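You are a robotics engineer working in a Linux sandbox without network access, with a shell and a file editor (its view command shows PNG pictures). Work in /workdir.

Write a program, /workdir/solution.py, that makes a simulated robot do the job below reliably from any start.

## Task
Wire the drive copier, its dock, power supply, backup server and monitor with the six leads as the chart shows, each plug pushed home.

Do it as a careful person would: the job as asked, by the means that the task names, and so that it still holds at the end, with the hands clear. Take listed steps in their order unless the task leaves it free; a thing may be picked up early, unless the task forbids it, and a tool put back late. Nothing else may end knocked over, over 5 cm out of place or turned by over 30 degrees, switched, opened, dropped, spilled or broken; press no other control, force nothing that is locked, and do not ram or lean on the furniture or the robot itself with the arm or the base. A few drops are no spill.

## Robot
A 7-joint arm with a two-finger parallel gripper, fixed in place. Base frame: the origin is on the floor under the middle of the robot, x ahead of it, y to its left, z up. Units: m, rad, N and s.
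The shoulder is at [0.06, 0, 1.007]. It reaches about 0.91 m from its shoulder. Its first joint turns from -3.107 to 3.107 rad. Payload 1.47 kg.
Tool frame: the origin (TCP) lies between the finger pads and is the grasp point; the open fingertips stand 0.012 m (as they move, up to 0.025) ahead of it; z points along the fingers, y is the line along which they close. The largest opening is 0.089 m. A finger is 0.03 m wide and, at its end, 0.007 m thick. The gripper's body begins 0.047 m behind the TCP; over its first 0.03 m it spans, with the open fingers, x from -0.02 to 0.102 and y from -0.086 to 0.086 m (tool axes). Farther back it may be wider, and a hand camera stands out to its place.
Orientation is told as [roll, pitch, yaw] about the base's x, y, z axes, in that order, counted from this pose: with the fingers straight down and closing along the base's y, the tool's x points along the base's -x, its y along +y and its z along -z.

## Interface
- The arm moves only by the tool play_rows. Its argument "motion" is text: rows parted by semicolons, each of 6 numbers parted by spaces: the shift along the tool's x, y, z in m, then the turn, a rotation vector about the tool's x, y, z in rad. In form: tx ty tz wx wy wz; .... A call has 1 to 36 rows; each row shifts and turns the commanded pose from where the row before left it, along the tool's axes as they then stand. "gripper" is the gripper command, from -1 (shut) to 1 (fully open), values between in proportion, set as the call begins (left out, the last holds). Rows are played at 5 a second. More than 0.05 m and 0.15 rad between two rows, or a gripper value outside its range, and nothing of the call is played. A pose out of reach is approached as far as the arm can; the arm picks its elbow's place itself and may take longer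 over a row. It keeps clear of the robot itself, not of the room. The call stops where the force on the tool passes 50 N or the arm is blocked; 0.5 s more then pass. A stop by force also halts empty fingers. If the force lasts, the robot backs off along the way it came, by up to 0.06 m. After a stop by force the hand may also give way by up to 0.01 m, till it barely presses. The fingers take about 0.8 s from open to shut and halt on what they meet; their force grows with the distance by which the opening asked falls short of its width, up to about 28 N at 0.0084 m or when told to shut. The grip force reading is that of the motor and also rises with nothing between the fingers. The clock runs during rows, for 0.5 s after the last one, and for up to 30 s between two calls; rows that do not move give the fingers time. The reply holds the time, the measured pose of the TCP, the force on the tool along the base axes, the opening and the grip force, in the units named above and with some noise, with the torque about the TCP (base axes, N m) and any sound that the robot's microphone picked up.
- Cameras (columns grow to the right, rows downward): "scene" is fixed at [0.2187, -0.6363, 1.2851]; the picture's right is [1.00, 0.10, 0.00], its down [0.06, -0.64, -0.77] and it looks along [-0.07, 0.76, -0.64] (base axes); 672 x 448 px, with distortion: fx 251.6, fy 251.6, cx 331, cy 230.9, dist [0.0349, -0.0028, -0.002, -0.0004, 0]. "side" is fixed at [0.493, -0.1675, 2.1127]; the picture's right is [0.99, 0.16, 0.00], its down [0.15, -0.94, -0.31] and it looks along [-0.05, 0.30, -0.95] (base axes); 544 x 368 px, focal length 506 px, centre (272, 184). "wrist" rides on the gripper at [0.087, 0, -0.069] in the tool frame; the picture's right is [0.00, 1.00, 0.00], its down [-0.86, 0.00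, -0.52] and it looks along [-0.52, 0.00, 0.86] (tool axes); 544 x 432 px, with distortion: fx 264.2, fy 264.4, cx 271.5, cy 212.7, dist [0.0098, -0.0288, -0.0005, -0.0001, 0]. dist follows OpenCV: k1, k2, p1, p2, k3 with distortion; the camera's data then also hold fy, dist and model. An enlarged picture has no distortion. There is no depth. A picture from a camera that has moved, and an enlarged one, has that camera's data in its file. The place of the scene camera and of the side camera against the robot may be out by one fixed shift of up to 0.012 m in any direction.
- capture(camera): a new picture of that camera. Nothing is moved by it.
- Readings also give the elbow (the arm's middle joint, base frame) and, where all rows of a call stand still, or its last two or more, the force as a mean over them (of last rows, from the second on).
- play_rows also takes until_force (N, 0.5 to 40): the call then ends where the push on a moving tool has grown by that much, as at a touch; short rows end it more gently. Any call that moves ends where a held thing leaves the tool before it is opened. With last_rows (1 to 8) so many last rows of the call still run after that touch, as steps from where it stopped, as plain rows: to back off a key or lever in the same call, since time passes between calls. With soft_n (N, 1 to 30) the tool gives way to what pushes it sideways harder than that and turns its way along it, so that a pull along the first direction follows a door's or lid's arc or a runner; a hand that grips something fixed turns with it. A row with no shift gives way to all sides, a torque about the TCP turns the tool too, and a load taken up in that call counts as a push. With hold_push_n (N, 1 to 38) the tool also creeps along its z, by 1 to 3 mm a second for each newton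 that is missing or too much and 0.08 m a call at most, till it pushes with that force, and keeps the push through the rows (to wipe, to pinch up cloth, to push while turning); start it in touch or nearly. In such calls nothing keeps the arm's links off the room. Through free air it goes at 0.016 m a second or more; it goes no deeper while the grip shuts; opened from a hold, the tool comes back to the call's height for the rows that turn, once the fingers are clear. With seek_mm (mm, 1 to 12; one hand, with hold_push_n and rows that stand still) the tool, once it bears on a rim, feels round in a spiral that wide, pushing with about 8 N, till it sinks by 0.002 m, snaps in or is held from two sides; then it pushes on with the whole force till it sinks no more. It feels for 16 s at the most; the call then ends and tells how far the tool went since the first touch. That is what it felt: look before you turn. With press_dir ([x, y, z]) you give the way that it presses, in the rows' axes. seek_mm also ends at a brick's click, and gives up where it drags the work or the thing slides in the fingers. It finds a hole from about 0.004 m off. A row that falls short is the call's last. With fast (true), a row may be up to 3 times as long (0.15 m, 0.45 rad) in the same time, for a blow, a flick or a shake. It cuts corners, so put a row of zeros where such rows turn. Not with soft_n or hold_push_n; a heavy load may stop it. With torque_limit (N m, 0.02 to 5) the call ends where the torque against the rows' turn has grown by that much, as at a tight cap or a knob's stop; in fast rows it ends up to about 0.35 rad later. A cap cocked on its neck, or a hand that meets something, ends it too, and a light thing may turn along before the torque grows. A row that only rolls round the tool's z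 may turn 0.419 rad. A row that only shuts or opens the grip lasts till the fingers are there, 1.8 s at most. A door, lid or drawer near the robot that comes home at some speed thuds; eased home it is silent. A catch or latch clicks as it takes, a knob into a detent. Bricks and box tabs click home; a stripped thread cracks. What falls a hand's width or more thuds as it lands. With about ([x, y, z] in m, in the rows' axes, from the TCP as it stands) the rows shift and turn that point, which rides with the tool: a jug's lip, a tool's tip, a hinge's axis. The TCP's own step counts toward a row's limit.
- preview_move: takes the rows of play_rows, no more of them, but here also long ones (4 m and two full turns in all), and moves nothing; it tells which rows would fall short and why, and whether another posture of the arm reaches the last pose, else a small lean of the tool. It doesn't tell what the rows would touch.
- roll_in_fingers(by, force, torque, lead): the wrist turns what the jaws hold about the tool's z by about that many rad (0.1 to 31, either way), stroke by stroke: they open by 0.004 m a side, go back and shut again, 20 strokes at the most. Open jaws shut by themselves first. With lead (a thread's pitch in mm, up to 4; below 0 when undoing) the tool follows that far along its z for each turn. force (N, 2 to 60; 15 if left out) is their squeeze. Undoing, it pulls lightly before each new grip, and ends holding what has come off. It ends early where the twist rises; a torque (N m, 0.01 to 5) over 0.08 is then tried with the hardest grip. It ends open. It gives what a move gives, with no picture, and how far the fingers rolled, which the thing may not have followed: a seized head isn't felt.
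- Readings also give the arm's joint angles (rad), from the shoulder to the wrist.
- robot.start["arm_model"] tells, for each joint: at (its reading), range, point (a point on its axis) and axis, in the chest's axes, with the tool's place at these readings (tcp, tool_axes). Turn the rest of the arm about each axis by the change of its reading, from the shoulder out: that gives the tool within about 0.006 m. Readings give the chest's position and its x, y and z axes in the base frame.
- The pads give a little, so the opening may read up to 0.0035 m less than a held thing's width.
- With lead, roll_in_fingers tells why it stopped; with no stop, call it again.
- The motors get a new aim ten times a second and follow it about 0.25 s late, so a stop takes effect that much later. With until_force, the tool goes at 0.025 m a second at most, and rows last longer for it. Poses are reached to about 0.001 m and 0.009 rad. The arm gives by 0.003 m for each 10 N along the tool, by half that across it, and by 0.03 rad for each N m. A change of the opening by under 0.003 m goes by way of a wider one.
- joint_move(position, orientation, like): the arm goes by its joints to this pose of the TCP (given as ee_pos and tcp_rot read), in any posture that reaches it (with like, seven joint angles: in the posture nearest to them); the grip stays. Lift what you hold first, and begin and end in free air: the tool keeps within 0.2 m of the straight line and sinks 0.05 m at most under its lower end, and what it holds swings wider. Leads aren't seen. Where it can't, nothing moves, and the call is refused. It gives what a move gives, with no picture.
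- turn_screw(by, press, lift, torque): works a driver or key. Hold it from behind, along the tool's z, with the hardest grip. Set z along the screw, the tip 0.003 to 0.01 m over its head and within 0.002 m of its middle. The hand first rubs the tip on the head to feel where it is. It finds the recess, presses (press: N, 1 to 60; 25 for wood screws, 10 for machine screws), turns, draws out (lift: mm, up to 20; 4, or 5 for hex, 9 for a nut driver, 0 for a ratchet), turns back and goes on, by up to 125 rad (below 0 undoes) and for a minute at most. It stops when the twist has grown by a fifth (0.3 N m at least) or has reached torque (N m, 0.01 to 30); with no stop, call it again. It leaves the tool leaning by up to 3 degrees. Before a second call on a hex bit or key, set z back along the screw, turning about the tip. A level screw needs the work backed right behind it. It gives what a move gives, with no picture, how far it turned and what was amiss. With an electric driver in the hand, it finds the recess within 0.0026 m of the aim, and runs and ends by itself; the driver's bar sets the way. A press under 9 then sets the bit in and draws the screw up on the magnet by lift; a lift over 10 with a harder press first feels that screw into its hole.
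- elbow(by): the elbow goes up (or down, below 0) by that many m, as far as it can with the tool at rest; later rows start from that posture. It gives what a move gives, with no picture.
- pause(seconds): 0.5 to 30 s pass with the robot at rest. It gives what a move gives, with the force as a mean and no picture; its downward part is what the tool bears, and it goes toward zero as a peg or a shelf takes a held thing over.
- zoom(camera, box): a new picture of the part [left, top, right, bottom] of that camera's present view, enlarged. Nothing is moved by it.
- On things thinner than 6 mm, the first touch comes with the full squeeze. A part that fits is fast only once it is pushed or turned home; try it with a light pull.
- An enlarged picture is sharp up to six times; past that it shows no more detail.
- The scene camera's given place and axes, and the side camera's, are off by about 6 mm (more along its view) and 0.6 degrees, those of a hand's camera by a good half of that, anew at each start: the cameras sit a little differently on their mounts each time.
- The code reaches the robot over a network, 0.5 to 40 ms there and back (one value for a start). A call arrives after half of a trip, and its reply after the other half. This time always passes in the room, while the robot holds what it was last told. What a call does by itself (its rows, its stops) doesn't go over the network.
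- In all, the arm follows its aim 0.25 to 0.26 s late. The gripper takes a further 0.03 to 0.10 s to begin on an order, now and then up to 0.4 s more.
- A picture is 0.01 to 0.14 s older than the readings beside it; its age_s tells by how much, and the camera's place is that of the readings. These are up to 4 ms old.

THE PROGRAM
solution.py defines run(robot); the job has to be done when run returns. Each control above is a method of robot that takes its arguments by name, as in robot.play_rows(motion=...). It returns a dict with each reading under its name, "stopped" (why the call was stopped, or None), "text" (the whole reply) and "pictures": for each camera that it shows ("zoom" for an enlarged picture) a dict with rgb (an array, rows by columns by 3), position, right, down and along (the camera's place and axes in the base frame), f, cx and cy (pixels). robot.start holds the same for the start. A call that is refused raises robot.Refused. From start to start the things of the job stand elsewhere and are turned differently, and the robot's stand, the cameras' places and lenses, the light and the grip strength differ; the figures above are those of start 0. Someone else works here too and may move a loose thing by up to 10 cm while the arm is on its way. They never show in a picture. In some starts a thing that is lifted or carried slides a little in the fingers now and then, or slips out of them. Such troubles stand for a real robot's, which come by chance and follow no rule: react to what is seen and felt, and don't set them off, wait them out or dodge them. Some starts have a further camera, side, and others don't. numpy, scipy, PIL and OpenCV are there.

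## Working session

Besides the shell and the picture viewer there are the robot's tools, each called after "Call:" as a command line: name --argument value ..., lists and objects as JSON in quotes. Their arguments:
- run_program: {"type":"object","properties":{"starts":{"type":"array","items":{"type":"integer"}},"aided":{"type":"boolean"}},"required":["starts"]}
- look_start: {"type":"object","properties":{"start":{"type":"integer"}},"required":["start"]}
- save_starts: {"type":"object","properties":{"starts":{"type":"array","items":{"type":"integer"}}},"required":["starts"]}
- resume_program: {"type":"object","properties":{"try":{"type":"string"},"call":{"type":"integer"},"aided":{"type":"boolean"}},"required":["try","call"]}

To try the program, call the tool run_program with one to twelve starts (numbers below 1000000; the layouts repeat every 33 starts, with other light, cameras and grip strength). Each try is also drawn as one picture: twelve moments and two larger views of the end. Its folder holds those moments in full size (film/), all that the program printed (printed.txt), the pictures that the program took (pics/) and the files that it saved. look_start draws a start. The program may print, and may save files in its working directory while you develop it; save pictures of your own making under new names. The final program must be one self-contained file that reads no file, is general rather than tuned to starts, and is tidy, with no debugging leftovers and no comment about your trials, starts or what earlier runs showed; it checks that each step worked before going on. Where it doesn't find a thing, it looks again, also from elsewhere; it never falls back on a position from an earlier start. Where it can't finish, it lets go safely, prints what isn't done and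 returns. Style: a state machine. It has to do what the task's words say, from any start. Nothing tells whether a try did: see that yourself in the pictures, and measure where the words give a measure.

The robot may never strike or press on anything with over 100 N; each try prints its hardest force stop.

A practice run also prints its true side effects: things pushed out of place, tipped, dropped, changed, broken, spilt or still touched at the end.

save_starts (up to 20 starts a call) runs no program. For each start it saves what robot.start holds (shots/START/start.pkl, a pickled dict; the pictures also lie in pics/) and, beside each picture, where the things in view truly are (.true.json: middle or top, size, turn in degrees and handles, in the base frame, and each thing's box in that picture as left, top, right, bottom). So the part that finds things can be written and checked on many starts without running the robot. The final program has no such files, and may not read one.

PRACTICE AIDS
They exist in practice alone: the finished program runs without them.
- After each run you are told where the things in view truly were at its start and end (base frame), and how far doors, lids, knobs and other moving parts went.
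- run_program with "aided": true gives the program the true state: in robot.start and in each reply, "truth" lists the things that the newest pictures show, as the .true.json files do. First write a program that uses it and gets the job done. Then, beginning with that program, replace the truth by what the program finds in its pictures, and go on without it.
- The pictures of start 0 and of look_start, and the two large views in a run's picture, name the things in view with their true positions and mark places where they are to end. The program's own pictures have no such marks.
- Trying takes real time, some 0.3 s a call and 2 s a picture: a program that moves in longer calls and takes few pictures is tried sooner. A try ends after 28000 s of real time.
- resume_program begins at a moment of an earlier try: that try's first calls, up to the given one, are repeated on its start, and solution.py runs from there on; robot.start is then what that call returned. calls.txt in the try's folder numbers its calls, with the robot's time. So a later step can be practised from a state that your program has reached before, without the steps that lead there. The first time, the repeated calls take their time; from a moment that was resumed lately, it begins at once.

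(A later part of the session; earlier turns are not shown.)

```bash
cd /workdir && cat src/c_plugs.py src/d_hand.py
```

```text
# ---------------------------------------------------------------- the leads and their plugs

# The chart: each lead's two sockets, the left one first.
CHART = {
    "red": (("dock", "OLD"), ("copier", "SOURCE")),
    "green": (("dock", "NEW"), ("copier", "TARGET")),
    "white": (("dock", "POWER"), ("supply", "DOCK")),
    "black": (("supply", "COPIER"), ("copier", "POWER")),
    "yellow": (("copier", "NETWORK"), ("server", "NETWORK")),
    "purple": (("copier", "SCREEN"), ("monitor", "SCREEN")),
}
HUES = {"red": (2, 22), "yellow": (60, 30), "green": (138, 42), "purple": (272, 30)}

# Each kind of plug: its body's width, height and rounding, and the length of its metal tip.
PLUGS = {"usb": (0.017, 0.011, 0.0015, 0.009), "barrel": (0.012, 0.012, 0.0036, 0.010),
         "network": (0.015, 0.013, 0.0015, 0.013), "video": (0.021, 0.011, 0.0015, 0.009)}
HALF_BODY, CABLE = 0.014, 0.004
BENCH_EDGE, BENCH_ENDS = -0.29, (-0.595, 0.565)
PITCH = 0.001


def other_leads(colour):
    return [other for other in CHART if other != colour]


def ramp(values, low, high):
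    return np.clip((values - low) / (high - low), 0, 1)


def tint(rgb, colour):
    """How saturated the pixels are in a lead's hue."""
    hue, saturation, value = cv2.split(cv2.cvtColor(rgb.astype(np.float32), cv2.COLOR_RGB2HSV))
    middle, spread = HUES[colour]
    return saturation * value / (value + 15) * ramp(np.abs((hue - middle + 180) % 360 - 180), spread, 0.6 * spread)


class Plug:
    """A plug's body: its middle and its axes (toward the tip, to the left, up)."""

    def __init__(self, colour, middle, axes):
        self.colour, self.middle, self.axes, self.fit = colour, middle, axes, 0.0
        device, label = CHART[colour][0]
        self.width, self.height, self.rounding, self.tip = PLUGS[DEVICES[device][3][label][0]]

    @property
    def on_side(self):
        return self.height > self.width

    @property
    def yaw(self):
        return yaw_of(self.axes[:, 0])

    def at(self, middle, axes):
        """The same plug at another pose."""
        moved = copy(self)
        moved.middle, moved.axes = middle, axes
        return moved

    def rolled(self):
        """The same plug lying on its other face."""
        other = self.at(self.middle + (self.width - self.height) / 2 * UP, self.axes)
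        other.width, other.height = self.height, self.width
        return other

    def hull(self):
        """Points on the rounded body, in its own axes."""
        signs = np.array(list(product((-1, 0, 1), repeat=3)), float)
        corners = signs[signs.all(1)] * ([HALF_BODY, self.width / 2, self.height / 2] - np.full(3, self.rounding))
        bulges = [self.rounding * s / np.linalg.norm(s) for s in signs if s.any()]
        return (corners[:, None] + bulges).reshape(-1, 3)

    def surroundings(self, reach):
        return self.middle + reach * np.array([[1, 1, 0], [1, -1, 0], [-1, 1, 0], [-1, -1, 0]])

    def outline(self, view):
        """Points along the body's outline in a view (in its own axes), with the outward directions in the picture."""
        hull = self.hull()
        pixels = view.project(self.middle + hull @ self.axes.T).astype(np.float32)
        order = cv2.convexHull(pixels, returnPoints=False)[:, 0]
        order = np.r_[order, order[0]]
        steps = np.diff(pixels[order], axis=0)
        lengths = np.maximum(np.linalg.norm(steps, axis=1), 1e-6)
        run = np.r_[0, np.cumsum(lengths)]
        marks = (np.arange(80) + 0.5) / 80 * run[-1]
        points = np.array([np.interp(marks, run, values) for values in hull[order].T]).T
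        edges = np.searchsorted(run, marks) - 1
        return points, (steps[:, ::-1] * [1, -1] / lengths[:, None])[edges]

    def contrast(self, view):
        """A picture that is higher on this plug than around it."""
        if self.colour in HUES:
            return 2 * tint(view.rgb, self.colour)
        if self.colour == "white":
            return np.log(view.rgb.min(2).astype(np.float32) + 10)
        return -0.7 * np.log(view.rgb.max(2).astype(np.float32) + 10)

    def edges(self, view, image, reach):
        """The outline's points that have an edge within reach: point, outward direction, the edge's pixel."""
        size = view.pixel_size(self.middle)
        points, normals = self.outline(view)
        pixels = view.project(self.middle + points @ self.axes.T)
        parts = np.linspace(-1, 1, 61)
        probes = pixels[:, None] + parts[:, None] * (reach / size + 1) * normals[:, None]
        inner, outer = (cv2.remap(image, (probes + side * max(0.0003 / size, 1.0) * normals[:, None]).astype(np.float32),
                                  None, cv2.INTER_LINEAR, borderMode=cv2.BORDER_REPLICATE) for side in (-1, 1))
        best = np.arange(len(points)), ((inner - outer) * (1 - 0.3 * np.abs(parts))).argmax(1)
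        sharp = ((inner - outer)[best] > 0.08) & view.shows(pixels, 2)
        return points[sharp], normals[sharp], probes[best][sharp]

    def refine(self, views, slack):
        """Fits the body's outline to the views. slack is how far it may shift and turn, in its own axes.

        Sets and gives the share of the outline that lies on an edge.
        """
        middle, axes, x = self.middle, self.axes, np.zeros(7)
        sizes = [view.pixel_size(middle) for view in views]
        images = [cv2.GaussianBlur(self.contrast(view), (0, 0), max(0.0002 / size, 0.6)) for view, size in zip(views, sizes)]

        def misses(x):
            self.middle, self.axes = middle + axes @ (x[:3] * slack[:3]), axes @ turn(x[3:6] * slack[3:])
            return np.concatenate([(((view.project(self.middle + points @ self.axes.T) - pixels) * normals).sum(1) + x[6]) * size
                                   for view, size, (points, normals, pixels) in zip(views, sizes, edges)])

        for reach in (0.004, 0.003, 0.002, 0.001, 0.001):
            edges = [self.edges(view, image, reach) for view, image in zip(views, images)]
            noise = 0.2 * (reach + max(sizes))
            slopes = np.array([misses(x + 0.01 * unit) - misses(x) for unit in np.eye(7)]).T / 0.01
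            for _ in range(4):
                errors = misses(x)
                weighted = slopes.T * 0.3 / (noise ** 2 + errors ** 2)
                x = x - np.linalg.solve(weighted @ slopes + np.eye(7), weighted @ errors + x)
            errors = misses(x)
        self.fit = np.sum(np.abs(errors) < 0.0004 + 0.3 * max(sizes)) / (80 * len(views))
        return self.fit


@cache
def plug_templates(width):
    """A lying plug from above at each bearing: positive on the body and the cable, negative beside them."""
    across, down = np.meshgrid(*[np.arange(-36, 37) * PITCH] * 2)
    templates = []
    for angle in np.arange(36) * np.pi / 18:
        x = across * np.cos(angle) - down * np.sin(angle)
        y = np.abs(across * np.sin(angle) + down * np.cos(angle)) - width / 2
        parts = ((0.75, (np.abs(x) < 0.013) & (y < -0.001)),
                 (0.25, (x < -0.014) & (x > -0.032) & (y < 0.002 - width / 2)),
                 (-0.4, (np.abs(x) < 0.014) & (y > 0.003) & (y < 0.007)),
                 (-0.3, (x > 0.019) & (x < 0.034) & (y < 0)),
                 (-0.3, (x < -0.019) & (x > -0.028) & (y > 0.005 - width / 2) & (y < 0.011 - width / 2)))
        templates.append(sum(weight * part / part.sum() for weight, part in parts).astype(np.float32))
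    return templates


def local_mean(rgb, counted, size, otherwise=128):
    """The mean colour of the counted pixels around each pixel."""
    weight = counted[..., None] * np.ones(3, np.float32)
    return (cv2.blur(rgb * weight, (size, size)) + 0.001 * (otherwise + 0.5)) / (cv2.blur(weight, (size, size)) + 0.001)


class Sheet:
    """The bench in front of the row as a view shows it, drawn from straight above, with a mask for each lead."""

    def __init__(self, view, row):
        self.view, self.row = view, row
        corners = row.to_row(view.on_plane(view.size * [[0, 0], [0, 1], [1, 0], [1, 1]], row.foot, UP))
        left, right = np.clip([corners[:, 0].min(), corners[:, 0].max()], *BENCH_ENDS)
        near, far = np.clip([corners[:, 1].min(), corners[:, 1].max()], BENCH_EDGE - 0.03, 0.0)
        places, depths = np.meshgrid(np.arange(left, right + 0.002, PITCH), np.arange(far, near - 0.002, -PITCH))
        self.corner = np.array([left, far])
        rgb, self.shown = view.sample(row.from_row(np.stack([places, depths, np.full_like(places, 0.006)], -1)))
        bench = self.shown & (depths > BENCH_EDGE + 0.004) & (depths < -0.006)
        for place, _, _, _ in DEVICES.values():
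            bench &= (np.abs(places - place) > 0.016) | (depths < -0.028)
        ground = cv2.medianBlur(np.where(bench[..., None], rgb, local_mean(rgb, bench, 91)).astype(np.uint8), 61)
        bare = bench & (np.abs(rgb / np.maximum(ground, 1) - 1.02).max(2) < 0.14)
        relative = rgb / local_mean(rgb, bare, 41, ground)
        self.masks = {colour: ramp(tint(150 * relative, colour), 0.12, 0.26) * self.shown for colour in HUES}
        plain = (bench | self.shown & (depths < BENCH_EDGE + 0.005)) * (1 - np.max(list(self.masks.values()), axis=0))
        self.masks["white"] = ramp(relative.min(2), 1.07, 1.18) * plain
        self.masks["black"] = cv2.morphologyEx(ramp(relative.max(2), 0.68, 0.48) * plain, cv2.MORPH_OPEN, np.ones((3, 3)))
        self.on_bench = depths > BENCH_EDGE + 0.004

    def read(self, points, colours):
        """How surely one of these leads lies under each point, and which of the points the sheet shows."""
        cells = np.round((self.row.to_row(points)[..., :2] - self.corner) * [1, -1] / PITCH).astype(int)
        inside = np.clip(cells, 0, np.array(self.shown.shape[::-1]) - 1)
        index = inside[..., 1], inside[..., 0]
        return np.max([self.masks[colour][index] for colour in colours], axis=0), self.shown[index] & (cells == inside).all(-1)

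    def outermost(self, colour):
        """The place at which a lead comes nearest to the bench's edge, as a plug that points outward; or None."""
        count, labels, sizes, _ = cv2.connectedComponentsWithStats((self.masks[colour] * self.on_bench > 0.7).astype(np.uint8))
        down, across = np.nonzero(np.isin(labels, [label for label in range(1, count) if sizes[label, cv2.CC_STAT_AREA] > 120]))
        if len(down) == 0:
            return None
        point = self.row.from_row(np.r_[self.corner + PITCH * np.array([across[-1], -down[-1]]), 0.006])
        ends = [Plug(colour, point + 0.018 * heading(yaw), level_axes(yaw)) for yaw in self.row.yaw + deg([180, 130, 230, 90, 270])]
        return max(ends, key=lambda end: len(trace([self], end)))

    def match(self, plug, mask, x, y):
        """A plug of this shape, fitted to the picture around a spot of its lead's padded mask; or None."""
        scores = np.array([cv2.matchTemplate(mask[y - 48:y + 49, x - 48:x + 49], template, cv2.TM_CCORR)
                           for template in plug_templates(plug.width)])
        bearing, down, across = np.unravel_index(scores.argmax(), scores.shape)
        if scores.max() < 0.5:
            return None
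        middle = self.row.from_row(np.r_[self.corner + PITCH * np.array([x + across - 60, 60 - y - down]), 0.006])
        middle = self.view.on_plane(self.view.project(middle), self.row.foot + (plug.height / 2 + 0.0005) * UP, UP)[0]
        plug = plug.at(middle, level_axes(self.row.yaw - np.pi / 2 + bearing * np.pi / 18))
        plug.fit = scores.max() * plug.refine([self.view], np.array([0.004, 0.004, 0.0005, 0.02, 0.02, 0.2]))
        return plug

    def plugs(self, colour):
        """The plugs of a lead that seem to lie here, flat or on a side."""
        found, mask = [], np.pad(self.masks[colour].astype(np.float32), 48)
        mask = (mask + 3 * cv2.morphologyEx(mask, cv2.MORPH_CLOSE, np.ones((7, 7)))) / 4
        flat = Plug(colour, self.row.foot, np.eye(3))
        shapes = [flat, flat.rolled()] if flat.width - flat.height > 0.003 else [flat]
        solid = cv2.blur(mask, (9, 9))
        solid = cv2.GaussianBlur(solid, (0, 0), 4) * (solid > 0.7) * np.pad(self.on_bench, 48)
        for _ in range(10):
            _, fill, _, (x, y) = cv2.minMaxLoc(solid)
            if fill == 0:
                break
            cv2.circle(solid, (x, y), 13, 0, -1)
            for shape in shapes:
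                plug = self.match(shape, mask, x, y)
                if plug is not None:
                    found.append(plug)
                    if plug.fit > 0.75:
                        break
        return found


def distinct(plugs):
    """The plugs that fit well, the best first, without repeats."""
    kept = []
    for plug in sorted(plugs, key=lambda plug: -plug.fit):
        if plug.fit > 0.4 and all(np.linalg.norm(plug.middle - other.middle) > 0.012 + 0.01 * (plug.fit < 0.6) for other in kept):
            kept.append(plug)
    return kept


def cover(sheets, points, colours):
    """How surely one of these leads lies under each point, by the first of the sheets that shows it."""
    values = np.zeros(points.shape[:-1])
    for sheet in reversed(sheets):
        read, shown = sheet.read(points, colours)
        values[shown] = read[shown]
    return values


def trace(sheets, plug, length=0.4):
    """Points 5 mm apart along the cable behind a plug, as far as the sheets show it."""
    points, yaw, gap = [plug.middle - 0.018 * plug.axes[:, 0]], plug.yaw + np.pi, 0
    swings = deg(np.arange(-40, 41, 5))
    feeler = np.array(list(product((0.004, 0.007, 0.010, 0.013), (-0.0015, 0, 0.0015), [0])))
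    while len(points) < length / 0.005 and gap < 8:
        probes = points[-1] + np.array([feeler @ level_axes(yaw + swing).T for swing in swings])
        own, others = (cover(sheets, probes, colours).mean(1) for colours in ([plug.colour], other_leads(plug.colour)))
        best = np.argmax(own + 0.15 * others - 0.2 * np.abs(swings))
        yaw, gap = yaw + swings[best], gap + 1 if own[best] < 0.35 else 0
        points.append(points[-1] + 0.005 * heading(yaw))
    points = np.array(points[:len(points) - gap])
    points[:, 2] = sheets[0].row.foot[2] + CABLE / 2
    return points


def entanglement(sheets, plug):
    """From 0 to 1: how surely a cable lies over a plug or just behind it, where the fingers would trap it."""
    tail = trace(sheets, plug, 0.045)
    knots = np.r_[[plug.middle + 0.012 * plug.axes[:, 0]], tail]
    run = np.r_[0, np.cumsum(np.linalg.norm(np.diff(knots, axis=0), axis=1))]
    spine = np.array([np.interp(np.arange(0, run[-1], 0.001), run, values) for values in knots.T]).T
    flanks = [spine + side * (plug.width / 2 + 0.004) * plug.axes[:, 1] for side in (-1, 1)]
    bare = 1 - cover(sheets, spine, [plug.colour])
    over = [min(np.convolve(cover(sheets, spine, [colour]) * bare, np.ones(3) / 3).max(),
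                max(cover(sheets, flank, [colour]).max() for flank in flanks)) for colour in other_leads(plug.colour)]
    sides = [plug.middle + np.arange(-0.014, 0.024, 0.001)[:, None] * plug.axes[:, 0]
             + side * (plug.width / 2 + 0.005) * plug.axes[:, 1] for side in (-1, 1)]
    across = [min(cover(sheets, side, [colour]).max() for side in sides) * (0.8 if colour == plug.colour else 0.3) for colour in CHART]
    return float(max(ramp(np.array(over), 0.3, 0.7).max(), *across))


# ---------------------------------------------------------------- the arm

STILL = np.zeros(6)
WIDEST = 0.089


class Hand:
    """The arm, its gripper and its camera, with the readings of the last call."""

    def __init__(self, robot):
        self.robot, self.chain, self.sounds = robot, Chain(robot.start), ""
        self.note(robot.start)
        self.camera = View(robot.start["pictures"]["wrist"])
        self.camera_shift = self.axes.T @ (self.camera.origin - self.position)
        self.camera_axes = self.axes.T @ self.camera.axes
        self.mount, self.free_height = np.zeros(6), USUAL_BENCH + 0.18

    def note(self, reply):
        self.reply, self.width, self.joints = reply, reply["width"], np.array(reply["joint angles"])
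        self.position, self.axes = np.array(reply["ee_pos"]), axes_of_reading(reply["tcp_rot"])
        self.sounds += "".join(line for line in reply.get("text", "").splitlines() if line.startswith("heard"))
        return reply

    def heard(self, sound):
        """Whether this sound was heard since the last time that was asked."""
        before, self.sounds = self.sounds, self.sounds.replace(sound, "")
        return before != self.sounds

    def is_at(self, position, axes, slack=0.004):
        return np.linalg.norm(position - self.position) < slack and np.linalg.norm(turn_vector(axes.T @ self.axes)) < 0.04

    def play(self, rows, **options):
        for first in range(0, len(rows), 36):
            motion = "; ".join(" ".join(f"{value:.6f}" for value in row) for row in rows[first:first + 36])
            if self.note(self.robot.play_rows(motion=motion, **options))["stopped"]:
                break
        return self.reply

    def move(self, position, axes=None, step=0.04, still=1, **options):
        """Goes along a straight line and tells whether it got there."""
        axes = self.axes if axes is None else axes
        shift, twist = position - self.position, turn_vector(self.axes.T @ axes)
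        count = int(max(np.linalg.norm(shift) / step, np.linalg.norm(twist) / 0.14)) + 1
        rows = [np.r_[(self.axes @ turn(twist * i / count)).T @ shift, twist] / count for i in range(count)]
        self.play(rows + [STILL] * still, **options)
        return self.is_at(position, axes)

    def joint_move(self, joints):
        position, axes = self.chain.forward(joints)[:2]
        try:
            self.note(self.robot.joint_move(position=position.tolist(), orientation=reading_of_axes(axes).tolist(),
                                            like=joints.tolist()))
        except self.robot.Refused:
            return False
        return self.is_at(position, axes, 0.01)

    def keeps_level(self, joints):
        """Whether the straight way of the joints to a posture keeps the tool close to a straight line."""
        goal = self.chain.forward(joints)[0]
        misses = np.array([self.chain.forward(self.joints + part * (joints - self.joints))[0]
                           - self.position - part * (goal - self.position) for part in (0.2, 0.4, 0.6, 0.8)])
        return misses[:, 2].min() > -0.015 and np.linalg.norm(misses, axis=1).max() < 0.05

    def rise(self, height):
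        if self.position[2] < height - 0.01:
            self.move(np.r_[self.position[:2], height], still=0)

    def swing_to(self, joints, height):
        """Goes into a posture, at a height unless the way is short and level; tells whether it got there."""
        position, axes = self.chain.forward(joints)[:2]
        if not self.keeps_level(joints):
            self.rise(height)
            over = self.chain.solve(np.r_[position[:2], height], axes, joints) if position[2] < height - 0.01 else None
            if over is not None and not self.joint_move(over):
                return False
        return self.joint_move(joints)

    def swing(self, position, axes, postures=None):
        """Goes through free air to a pose, in a roomy posture; tells whether it got there."""
        postures = list(self.chain.postures(position, axes)) if postures is None else postures
        postures = sorted(postures, key=lambda q: np.sum((q - self.joints) ** 2) + 2 * np.sum(q[[2, 4]] ** 2))
        if any(self.swing_to(joints, self.free_height) for joints in postures[:4]):
            return True
        between = (self.position + position) / 2 - self.chain.shoulder
        rest = np.array([yaw_of(between), -0.2, 0.0, 2.1, 0.0, 1.2, 0.0])
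        return bool(postures) and self.swing_to(rest, self.free_height) and self.swing_to(postures[0], self.free_height)

    def open(self, width):
        self.play([STILL] * 2, gripper=2 * width / WIDEST - 1)

    def settle(self):
        self.note(self.robot.pause(seconds=0.5))

    def pose_for_camera(self, origin, axes):
        return origin - axes @ self.camera_shift, axes

    def perch(self, target, distance, yaws, tilts, has_room=lambda position, axes: True):
        """Puts the camera where it has the target in the clear part of its picture; tells whether it could."""
        for tilt, yaw in product(tilts, yaws):
            axes = hand_axes(yaw, tilt)
            pose = self.pose_for_camera(target - distance * axes @ self.camera_axes @ [0.0, -0.3, 1.0], axes)
            if has_room(*pose) and self.swing(*pose):
                self.settle()
                return True
        return False

    def look(self, points=None):
        """A view from the hand: the whole picture, or enlarged around the points."""
        if points is None:
            return View(self.robot.capture(camera="wrist")["pictures"]["wrist"], self.mount)
        self.camera.given_origin = self.position + self.axes @ self.camera_shift
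        self.camera.given_axes = self.axes @ self.camera_axes
        self.camera.set_mount(self.mount)
        pixels = self.camera.project(points)
        low = np.clip(pixels.min(0), 0, self.camera.size - 60)
        box = np.r_[low, np.clip(pixels.max(0), low + 60, self.camera.size)].astype(int).tolist()
        return View(self.robot.zoom(camera="wrist", box=box)["pictures"]["zoom"], self.mount)
```

```bash
cd /workdir && cat src/e_survey.py src/f_plan.py
```

```text
# ---------------------------------------------------------------- finding the bench

def find_copier(hand):
    """Looks down from ever new bearings till the copier's whole outline is in view; None if it never is."""
    shoulder = hand.chain.shoulder
    spot = spot_copier([View(picture) for picture in hand.robot.start["pictures"].values()], shoulder)
    sweep = [shoulder + 0.55 * heading(yaw) for yaw in deg([0, 50, -50, 100, -100])]
    for target in ([] if spot is None else [spot]) + sweep:
        for _ in range(3):
            yaw = yaw_of(target - shoulder)
            if not hand.perch(np.r_[target[:2], USUAL_BENCH], 0.39, [yaw], deg([33, 20, 45])):
                break
            view = hand.look()
            target = spot_copier([view], shoulder)
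            if target is None:
                break
            copier = fit_copier(view, target, yaw)
            if copier is not None:
                return copier
    return None


def view_front(hand, device, side, steep):
    """Adds a close view of a device's front, from its left (side 1) or its right (side -1)."""
    target = device.foot + 0.04 * UP
    bearing = device.yaw + np.clip(wrap(yaw_of(target - hand.chain.shoulder) - device.yaw), -0.3, 0.3)
    for tilt, elevation, aside in deg([(54, 42, 22), (46, 46, 22), (38, 54, 22), (34, 56, 32), (38, 54, 5)])[2 * steep:]:
        yaw = bearing - side * aside
        origin = target + 0.235 * (np.sin(elevation) * UP - np.cos(elevation) * heading(yaw))
        if hand.swing(*hand.pose_for_camera(origin, hand_axes(yaw, tilt))):
            hand.settle()
            device.views.append(hand.look([target + across * (device.width / 2 + 0.025) * device.right + rise * UP
                                           for across in (-1, 1) for rise in (-0.05, 0.05)]))
            return


def map_fronts(hand, copier):
    """All devices with their sockets measured, or None. It also calibrates the hand's camera."""
    devices = []
    for index, name in enumerate(("copier", "supply", "dock", "server", "monitor")):
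        device = Device(name, copier.foot + DEVICES[name][0] * copier.right, copier.yaw) if devices else copier
        for side, steep in ((1, index % 2), (-1, 1 - index % 2), (1, 1 - index % 2), (-1, index % 2)):
            view_front(hand, device, side, steep)
            if len(device.views) >= 2 and search_front(device, 0.025, 0.0 if devices else deg(9)) > 0.4:
                break
        else:
            return None
        devices.append(device)
        adjust(devices[:1], hand.mount, 0.004)
    for reach in (0.005, 0.003, 0.002):
        hand.mount, misses = adjust(devices, hand.mount, reach)
    return {device.name: device for device in devices} if max(misses.values()) < 0.0015 else None


# ---------------------------------------------------------------- grasps and ways

PAD_END = np.array([0.0, 0.0, 0.0245])
CARRY_HEIGHT, CARRY_DEPTH = 0.060, -0.090
HOVER, DRAG_HEIGHT = 0.06, 0.015
TIPPING = deg(54)


@cache
def hand_points(opening):
    """Points on the hand's surface in the tool's axes: pads, fingers, links, knuckles, body, wrist, camera."""
    half = opening / 2
    parts = ((-0.015, 0.015, half + 0.007, 0.012, 0.0245), (-0.015, 0.015, half + 0.007, -0.010, 0.012),
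             (-0.011, 0.011, half + 0.0145, -0.014, 0.014), (-0.011, 0.011, half + 0.019, -0.028, -0.014),
             (-0.018, 0.018, 0.053 + 0.45 * opening, -0.050, -0.035), (-0.022, 0.032, 0.053, -0.080, -0.047),
             (-0.040, 0.045, 0.053, -0.160, -0.080), (-0.042, 0.042, 0.042, -0.300, -0.160), (0.070, 0.104, 0.016, -0.100, -0.052))
    points = []
    for back, front, side, top, end in parts:
        low, high = np.array([back, -side, top]), np.array([front, side, end])
        spacing = 0.006 if top > 0 else 0.013 if top > -0.1 else 0.03
        box = np.array(list(product(*(np.linspace(a, b, int((b - a) / spacing) + 2) for a, b in zip(low, high)))))
        points.append(box[(np.isclose(box, low) | np.isclose(box, high)).any(1)])
    return np.concatenate(points)


class Room:
    """What the hand keeps clear of: the devices and seated plugs as boxes in the row's frame, and loose plugs."""

    def __init__(self, row, seated_places, loose):
        boxes = [(-0.46, 0.025, 0, -0.30, 0.12, 0.128), (0.26, 0.05, 0, 0.47, 0.15, 0.28), (-0.7, 0.13, 0, 0.7, 0.4, 0.4)]
        for place, width, _, _ in DEVICES.values():
            boxes += [(place - width / 2, 0, 0, place + width / 2, BOX_DEPTH, BOX_HEIGHT),
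                      (place - 0.012, -0.023, 0, place + 0.012, 0, 0.006)]
        boxes += [(place - 0.009, -0.045, 0.028, place + 0.009, 0, 0.040) for place in seated_places]
        self.row, self.low, self.high, self.loose = row, np.array(boxes)[:, :3], np.array(boxes)[:, 3:], loose

    def clearance(self, position, axes, opening):
        """The hand's distance from the nearest thing, up to 0.03."""
        points = position + hand_points(round(opening, 3)) @ axes.T
        local = self.row.to_row(points)
        near = ((self.low < local.max(0) + 0.03) & (self.high > local.min(0) - 0.03)).all(1)
        gaps = [np.maximum(self.low[near] - local[:, None], local[:, None] - self.high[near]).reshape(-1, 3)]
        gaps += [np.abs((points - plug.middle) @ plug.axes) - [HALF_BODY + 0.003, plug.width / 2 - 0.001, plug.height / 2]
                 for plug in self.loose if np.linalg.norm(plug.middle - position) < 0.1]
        return np.sqrt(np.min(np.sum(np.maximum(np.concatenate(gaps), 0) ** 2, -1), initial=0.03 ** 2))

    def is_passable(self, start, end, opening):
        """Whether the hand has room on the straight way between two poses."""
        twist = turn_vector(start[1].T @ end[1])
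        return all(self.clearance(start[0] + part * (end[0] - start[0]), start[1] @ turn(part * twist), opening) > 0.0025
                   for part in (0.2, 0.4, 0.6, 0.8))

    def aloft(self, point):
        """The place over a point at which a plug is carried."""
        place, depth, _ = self.row.to_row(point)
        return self.row.from_row(np.array([place, min(depth, CARRY_DEPTH), CARRY_HEIGHT]))


def between_pads(plug, position, axes, along=0.0):
    """A plug in the tool's axes, as pads that close on it at a place along it will leave it: centred and square."""
    ahead = axes.T @ plug.axes[:, 0] * [1, 0, 1]
    ahead /= np.linalg.norm(ahead)
    left = np.array([0.0, np.sign(axes[:, 1] @ plug.axes[:, 1]), 0.0])
    hold = axes.T @ (plug.middle + along * plug.axes[:, 0] - position) * [1, 0, 1]
    return plug.at(hold - along * ahead, np.array([ahead, left, np.cross(ahead, left)]).T)


def pose_holding(held, middle, axes):
    """The tool's pose that puts the held plug at a pose."""
    tool = axes @ held.axes.T
    return middle - tool @ held.middle, tool


def way_aloft(room, held, position, axes, middle, goal_axes):
    """The tool's poses that lift a held plug and bring it over a goal."""
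    lifted = room.aloft(position + axes @ held.middle) - axes @ held.middle
    return [(position + 0.015 * UP, axes), (lifted, axes), pose_holding(held, room.aloft(middle), goal_axes)]


Style = namedtuple("Style", "cost direct tilt skew roll flipped along play")


def pad_lead(tilt):
    """How far the middle of the pads' hold on a lying plug is ahead of the middle of their ends."""
    return 0.003 / np.tan(tilt) - 0.003 * np.tan(tilt) - 0.015 * np.cos(tilt) if tilt > deg(25) else -0.015 * tilt


def plug_styles():
    """The ways to hold a plug, the plainest first. A direct one leaves its nose free for a socket."""
    styles = []
    for tilt, skew, roll, flipped, play in product((45, 38, 30, 53, 60, 15, 0, -15), (0, 12, -12, 24, -24, 36, -36),
                                                   (0, 8, -8), (False, True), (0.010, 0.006)):
        if roll and (abs(skew) in (12, 36) or tilt in (38, 53)):
            continue
        cost = 0.02 * abs(tilt - 45) + 0.05 * abs(skew) + 0.2 * abs(roll) + 0.3 * flipped + 100 * (0.010 - play)
        holds = [(False, along, 2.0 + 60 * abs(along)) for along in ((0.0,) if skew else (0.0, -0.007, 0.007))]
        if tilt > 25 and abs(skew) < 30 and not roll and not flipped:
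            foremost = 0.011 - 0.015 * np.cos(deg(tilt)) + pad_lead(deg(tilt))
            holds += [(True, foremost, 0.0), (True, foremost - 0.003, 0.4)]
        styles += [Style(cost + extra, direct, *deg([tilt, skew, roll]), flipped, along, play) for direct, along, extra in holds]
    return sorted(styles)


PLUG_STYLES = plug_styles()
TIPPING_STYLES = sorted(style._replace(cost=style.cost - 2.9 + 4 * abs(style.tilt)) for style in PLUG_STYLES if not style.direct)
CABLE_STYLES = sorted(Style(0.01 * abs(tilt - 15), False, deg(tilt), 0, 0, flipped, 0, 0.011)
                      for tilt in (15, 0, 30, 45, -15) for flipped in (False, True))


class Grasp:
    """A way to take a lying plug, or a stretch of cable, by its sides."""

    def __init__(self, plug, style, bench_height):
        self.plug, self.style, self.cost = plug, style, style.cost
        self.opening = plug.width * np.cos(style.skew) + 2 * HALF_BODY * abs(np.sin(style.skew)) + style.play
        yaw = plug.yaw + style.skew + np.pi * style.flipped
        self.axes = hand_axes(yaw, style.tilt, style.roll)
        self.position = plug.middle + style.along * plug.axes[:, 0] - pad_lead(style.tilt) * heading(yaw) - self.axes @ PAD_END
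        points = hand_points(round(self.opening, 3))
        floor = max(bench_height + 0.0015, plug.middle[2] - (0.001 if plug.on_side else plug.height / 2 - 0.0005))
        rise = floor - self.position[2] - (points @ self.axes[2]).min()
        self.position += rise / np.cos(style.roll) * (level_axes(yaw) @ [0, -np.sin(style.roll), np.cos(style.roll)])
        self.headroom = self.position[2] + (points[points[:, 2] < -0.03] @ self.axes[2]).min() - bench_height
        self.held = between_pads(plug, self.position, self.axes, style.along)

    def clutter(self, sheets, bench_height):
        """How surely a cable lies where the pads come down and close, from 0 to 1."""
        sides = np.arange(self.plug.width / 2 + 0.0015, self.opening / 2 + 0.008, 0.0015)
        local = np.array(list(product(np.linspace(-0.016, 0.016, 17), np.r_[sides, -sides], (0.0245, 0.019, 0.012))))
        points = self.position + local @ self.axes.T
        aside = np.abs((points - self.plug.middle) @ self.plug.axes[:, 1]) - self.plug.width / 2
        own = cover(sheets, points, [self.plug.colour]) * (aside > 0.005)
        others = cover(sheets, points, other_leads(self.plug.colour)) * (aside > 0.001)
        weights = np.interp(points[:, 2] - bench_height, (0.005, 0.008, 0.016, 0.030), (1, 0.35, 0.2, 0))
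        return np.sort(np.maximum(own, others) * weights)[-10:].mean()


def trailing(cable, pulls):
    """Where a cable's first point comes to as its last point is drawn along the bench, for each pull."""
    points = np.repeat(cable[:, None], len(pulls), axis=1)
    links = np.linalg.norm(np.diff(cable, axis=0), axis=1)
    for _ in range(8):
        points[-1] += pulls / 8
        for index in reversed(range(len(links))):
            slack = points[index] - points[index + 1]
            points[index] = points[index + 1] + slack * np.minimum(links[index] / np.linalg.norm(slack, axis=1), 1)[:, None]
    return points[0] + np.exp(-links.sum() / 0.06) * (cable[0] + pulls - points[0])


# joints is the posture over the grasp. The plug then goes to its socket, or to a resting place, or is drawn by its cable.
Plan = namedtuple("Plan", "grasp joints socket_axes place pull", defaults=[None] * 3)


class Planner:
    """Plans the next step on a loose plug's way to its socket. failed lists where grasps of its lead went wrong."""

    def __init__(self, chain, room, sheets, plug, socket, failed):
        self.chain, self.room, self.sheets, self.plug, self.socket, self.failed = chain, room, sheets, plug, socket, failed
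        self.row, self.bench_height = room.row, room.row.foot[2]

    def grasps(self, thing, styles, limit):
        """Yields the grasps for which the hand has room, the best first, up to a cost."""
        waiting, near_devices = [], self.row.to_row(thing.middle)[1] > -0.08
        for index, style in enumerate(takewhile(lambda style: style.cost <= limit, styles)):
            while waiting and waiting[0][0] <= style.cost:
                yield heappop(waiting)[2]
            if style.roll and not near_devices:
                continue
            grasp = Grasp(thing, style, self.bench_height)
            clearance = self.room.clearance(grasp.position, grasp.axes, grasp.opening)
            if clearance > 0.0025 and grasp.headroom > 0.018:
                grasp.cost += 150 * max(0.008 - clearance, 0) + 5 * grasp.clutter(self.sheets, self.bench_height)
                grasp.cost += sum(2 * np.exp(-np.linalg.norm(grasp.position - position) / 0.008) for position in self.failed)
                heappush(waiting, (grasp.cost, index, grasp))
        yield from (grasp for cost, _, grasp in sorted(waiting) if cost <= limit)

    def posture_for(self, grasp, poses):
        """A posture over a grasp from which the arm can take it and go through the poses, or None."""
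        for joints in self.chain.postures(grasp.position + HOVER * UP, grasp.axes):
            if self.chain.follow(joints, [(grasp.position, grasp.axes)] + poses) is not None:
                return joints
        return None

    def posture_to_carry(self, grasp, middle, axes, last):
        way = way_aloft(self.room, grasp.held, grasp.position, grasp.axes, middle, axes)
        return self.posture_for(grasp, way + [last]) if self.room.is_passable(*way[1:], self.plug.width) else None

    def to_socket(self, grasp):
        """The plan that pushes the plug home with this grasp, or None."""
        middle = self.socket - HALF_BODY * self.row.inward
        toward_arm = np.sign(wrap(yaw_of(self.socket - self.chain.shoulder) - self.row.yaw))
        for skew in deg([0, 3, 6]):
            axes = level_axes(self.row.yaw + toward_arm * skew) @ turn([0, -deg(2 + skew / deg(2)), 0])
            home = pose_holding(grasp.held, middle, axes)
            if (self.chain.spare_reach(*home) > (0.012 if skew < deg(5) else 0.003)
                    and self.room.clearance(*home, grasp.plug.width + 0.008) > 0.001):
                joints = self.posture_to_carry(grasp, middle, axes, home)
                return None if joints is None else Plan(grasp, joints, socket_axes=axes)
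        return None

    def crowding(self, middles, axes):
        """How hard it would be to take the plug if it lay at each of these places."""
        patch = np.array(list(product(np.arange(-0.040, 0.029, 0.002), np.arange(-0.022, 0.023, 0.002), [0])))
        weights = np.where(np.abs(patch[:, 0]) < 0.017, 1.0, 0.3 * (np.abs(patch[:, 1]) < 0.009))
        points, colour = middles[:, None] + patch @ axes.T, self.plug.colour
        clutter = np.maximum(cover(self.sheets, points, other_leads(colour)), 0.15 * cover(self.sheets, points, [colour])) @ weights
        places, depths, _ = self.row.to_row(middles).T
        outside = np.maximum(np.maximum(depths + 0.10, -0.235 - depths), np.maximum(-0.52 - places, places - 0.40))
        return (np.minimum(clutter / 10, 3 + clutter / 100) + 100 * np.maximum(outside, 0)
                + sum(6 * ramp(np.linalg.norm(middles - other.middle, axis=1), 0.06, 0.035) for other in self.room.loose))

    @cached_property
    def resting_places(self):
        """Poses at which the plug could lie flat to be taken anew, the best first."""
        flat = self.plug.rolled() if self.plug.on_side else self.plug
        spots = product(np.arange(-0.5, 0.35, 0.015), np.arange(-0.235, -0.10, 0.015), [flat.height / 2])
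        middles = self.row.from_row(np.array(list(spots)))
        reach = np.linalg.norm(flat.middle - self.socket) / 2 + 0.15
        middles = middles[np.linalg.norm(middles - (flat.middle + self.socket) / 2, axis=1) < reach]
        ways = 8 * np.linalg.norm(middles - flat.middle, axis=1) + 5 * np.linalg.norm(middles - self.socket, axis=1)
        places = []
        for swing in deg([0, 30, 60, 90, -30, -60]):
            axes = level_axes(self.row.yaw + swing)
            costs = self.crowding(middles, axes) + ways + 0.3 * abs(swing)
            places += [(cost, flat.at(middle, axes)) for cost, middle in zip(costs, middles)]
        roomy = (place for _, place in sorted(places, key=lambda place: place[0])
                 if min(self.chain.spare_reach(place.middle, hand_axes(place.yaw + swing, deg(53))) for swing in (0, 0.4)) > 0.03)
        return list(islice(roomy, 150))

    def tipped(self, grasp, place, sway):
        """The pose at which a plug held on its side is let go so that it tips over onto its face."""
        axes = place.axes @ turn([sway * TIPPING, 0, 0])
        position, tool = pose_holding(grasp.held, place.middle, axes)
        lowest = min(position[2] + (hand_points(round(grasp.opening, 3)) @ tool[2]).min() - 0.002,
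                     place.middle[2] + (self.plug.hull() @ axes[2]).min())
        return self.plug.at(place.middle + (self.bench_height - lowest) * UP, axes)

    def to_rest(self, grasp, sway):
        """The plan that lays the plug down where a direct grasp can take it to its socket, or None."""
        styles = [style for style in PLUG_STYLES if style.direct and style.skew == 0 and style.cost < 0.35]
        refused = []
        for place in self.resting_places:
            if any(place.yaw == other.yaw and np.linalg.norm(place.middle - other.middle) < 0.06 for other in refused):
                continue
            rest = self.tipped(grasp, place, sway) if self.plug.on_side else place
            down = pose_holding(grasp.held, rest.middle, rest.axes)
            if self.chain.spare_reach(*down) < 0.01:
                continue
            if self.room.clearance(*down, grasp.opening) > (0.02 if self.plug.on_side else 0.008):
                joints = self.posture_to_carry(grasp, place.middle, place.axes, down)
                if joints is not None and any(self.to_socket(Grasp(place, style, self.bench_height)) for style in styles):
                    return Plan(grasp, joints, place=rest)
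            refused.append(place)
            if len(refused) > 7:
                break
        return None

    def by_body(self, limit, sway):
        """How to take the plug to its socket or else to a resting place, or None. sway is the way to tip it."""
        hopeless = set()
        limit -= 4.5 * entanglement(self.sheets, self.plug)
        for grasp in self.grasps(self.plug, TIPPING_STYLES if self.plug.on_side else PLUG_STYLES, limit):
            kind = grasp.style[1:6]
            if kind in hopeless or self.chain.spare_reach(grasp.position, grasp.axes) < 0.005:
                continue
            hopeless.add(kind)
            if self.posture_for(grasp, []) is not None:
                plan = self.to_socket(grasp) if grasp.style.direct else self.to_rest(grasp, sway)
                if plan is not None:
                    return plan
        return None

    def by_cable(self):
        """How to draw the plug into the open by its cable, or None."""
        plug, cable, options = self.plug, trace(self.sheets, self.plug), []
        pulls = np.array([length * heading(yaw) for length in (0.05, 0.08, 0.11, 0.15) for yaw in np.arange(16) * np.pi / 8])
        for index in range(4, len(cable) - 2, 2):
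            stretch = plug.at(cable[index], level_axes(yaw_of(cable[index - 2] - cable[index + 2])))
            stretch.width = stretch.height = CABLE
            seen = cover(self.sheets, cable[index - 1:index + 2], [plug.colour]).min() > 0.3
            if not seen or self.row.to_row(stretch.middle)[1] < BENCH_EDGE + 0.012:
                continue
            ends = trailing(np.r_[[plug.middle], cable[:index + 1:2]], pulls)
            costs = (self.crowding(ends, plug.axes) + 4 * np.linalg.norm(ends - self.socket, axis=1) + 0.04 * index
                     + 4 * ramp(np.linalg.norm(ends - plug.middle, axis=1), 0.05, 0.015) + ramp(pulls @ stretch.axes[:, 0], 0, 0.05)
                     + 100 * np.maximum(BENCH_EDGE + 0.03 - self.row.to_row(stretch.middle + pulls)[:, 1], 0))
            options += [(grasp.cost + costs[best], grasp, pulls[best])
                        for grasp in self.grasps(stretch, CABLE_STYLES, 5) for best in np.argsort(costs)[:4]]
        for _, grasp, pull in sorted(options, key=lambda option: option[0]):
            start, end = ((grasp.position + DRAG_HEIGHT * UP + part * pull, grasp.axes) for part in (0, 1))
            if (min(self.chain.spare_reach(grasp.position + part * pull, grasp.axes) for part in (0, 1)) > 0.005
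                    and self.room.is_passable(start, end, grasp.opening)
                    and self.room.clearance(grasp.position + pull, grasp.axes, grasp.opening) > 0.0025):
                joints = self.posture_for(grasp, [end])
                if joints is not None:
                    return Plan(grasp, joints, pull=pull)
        return None
```

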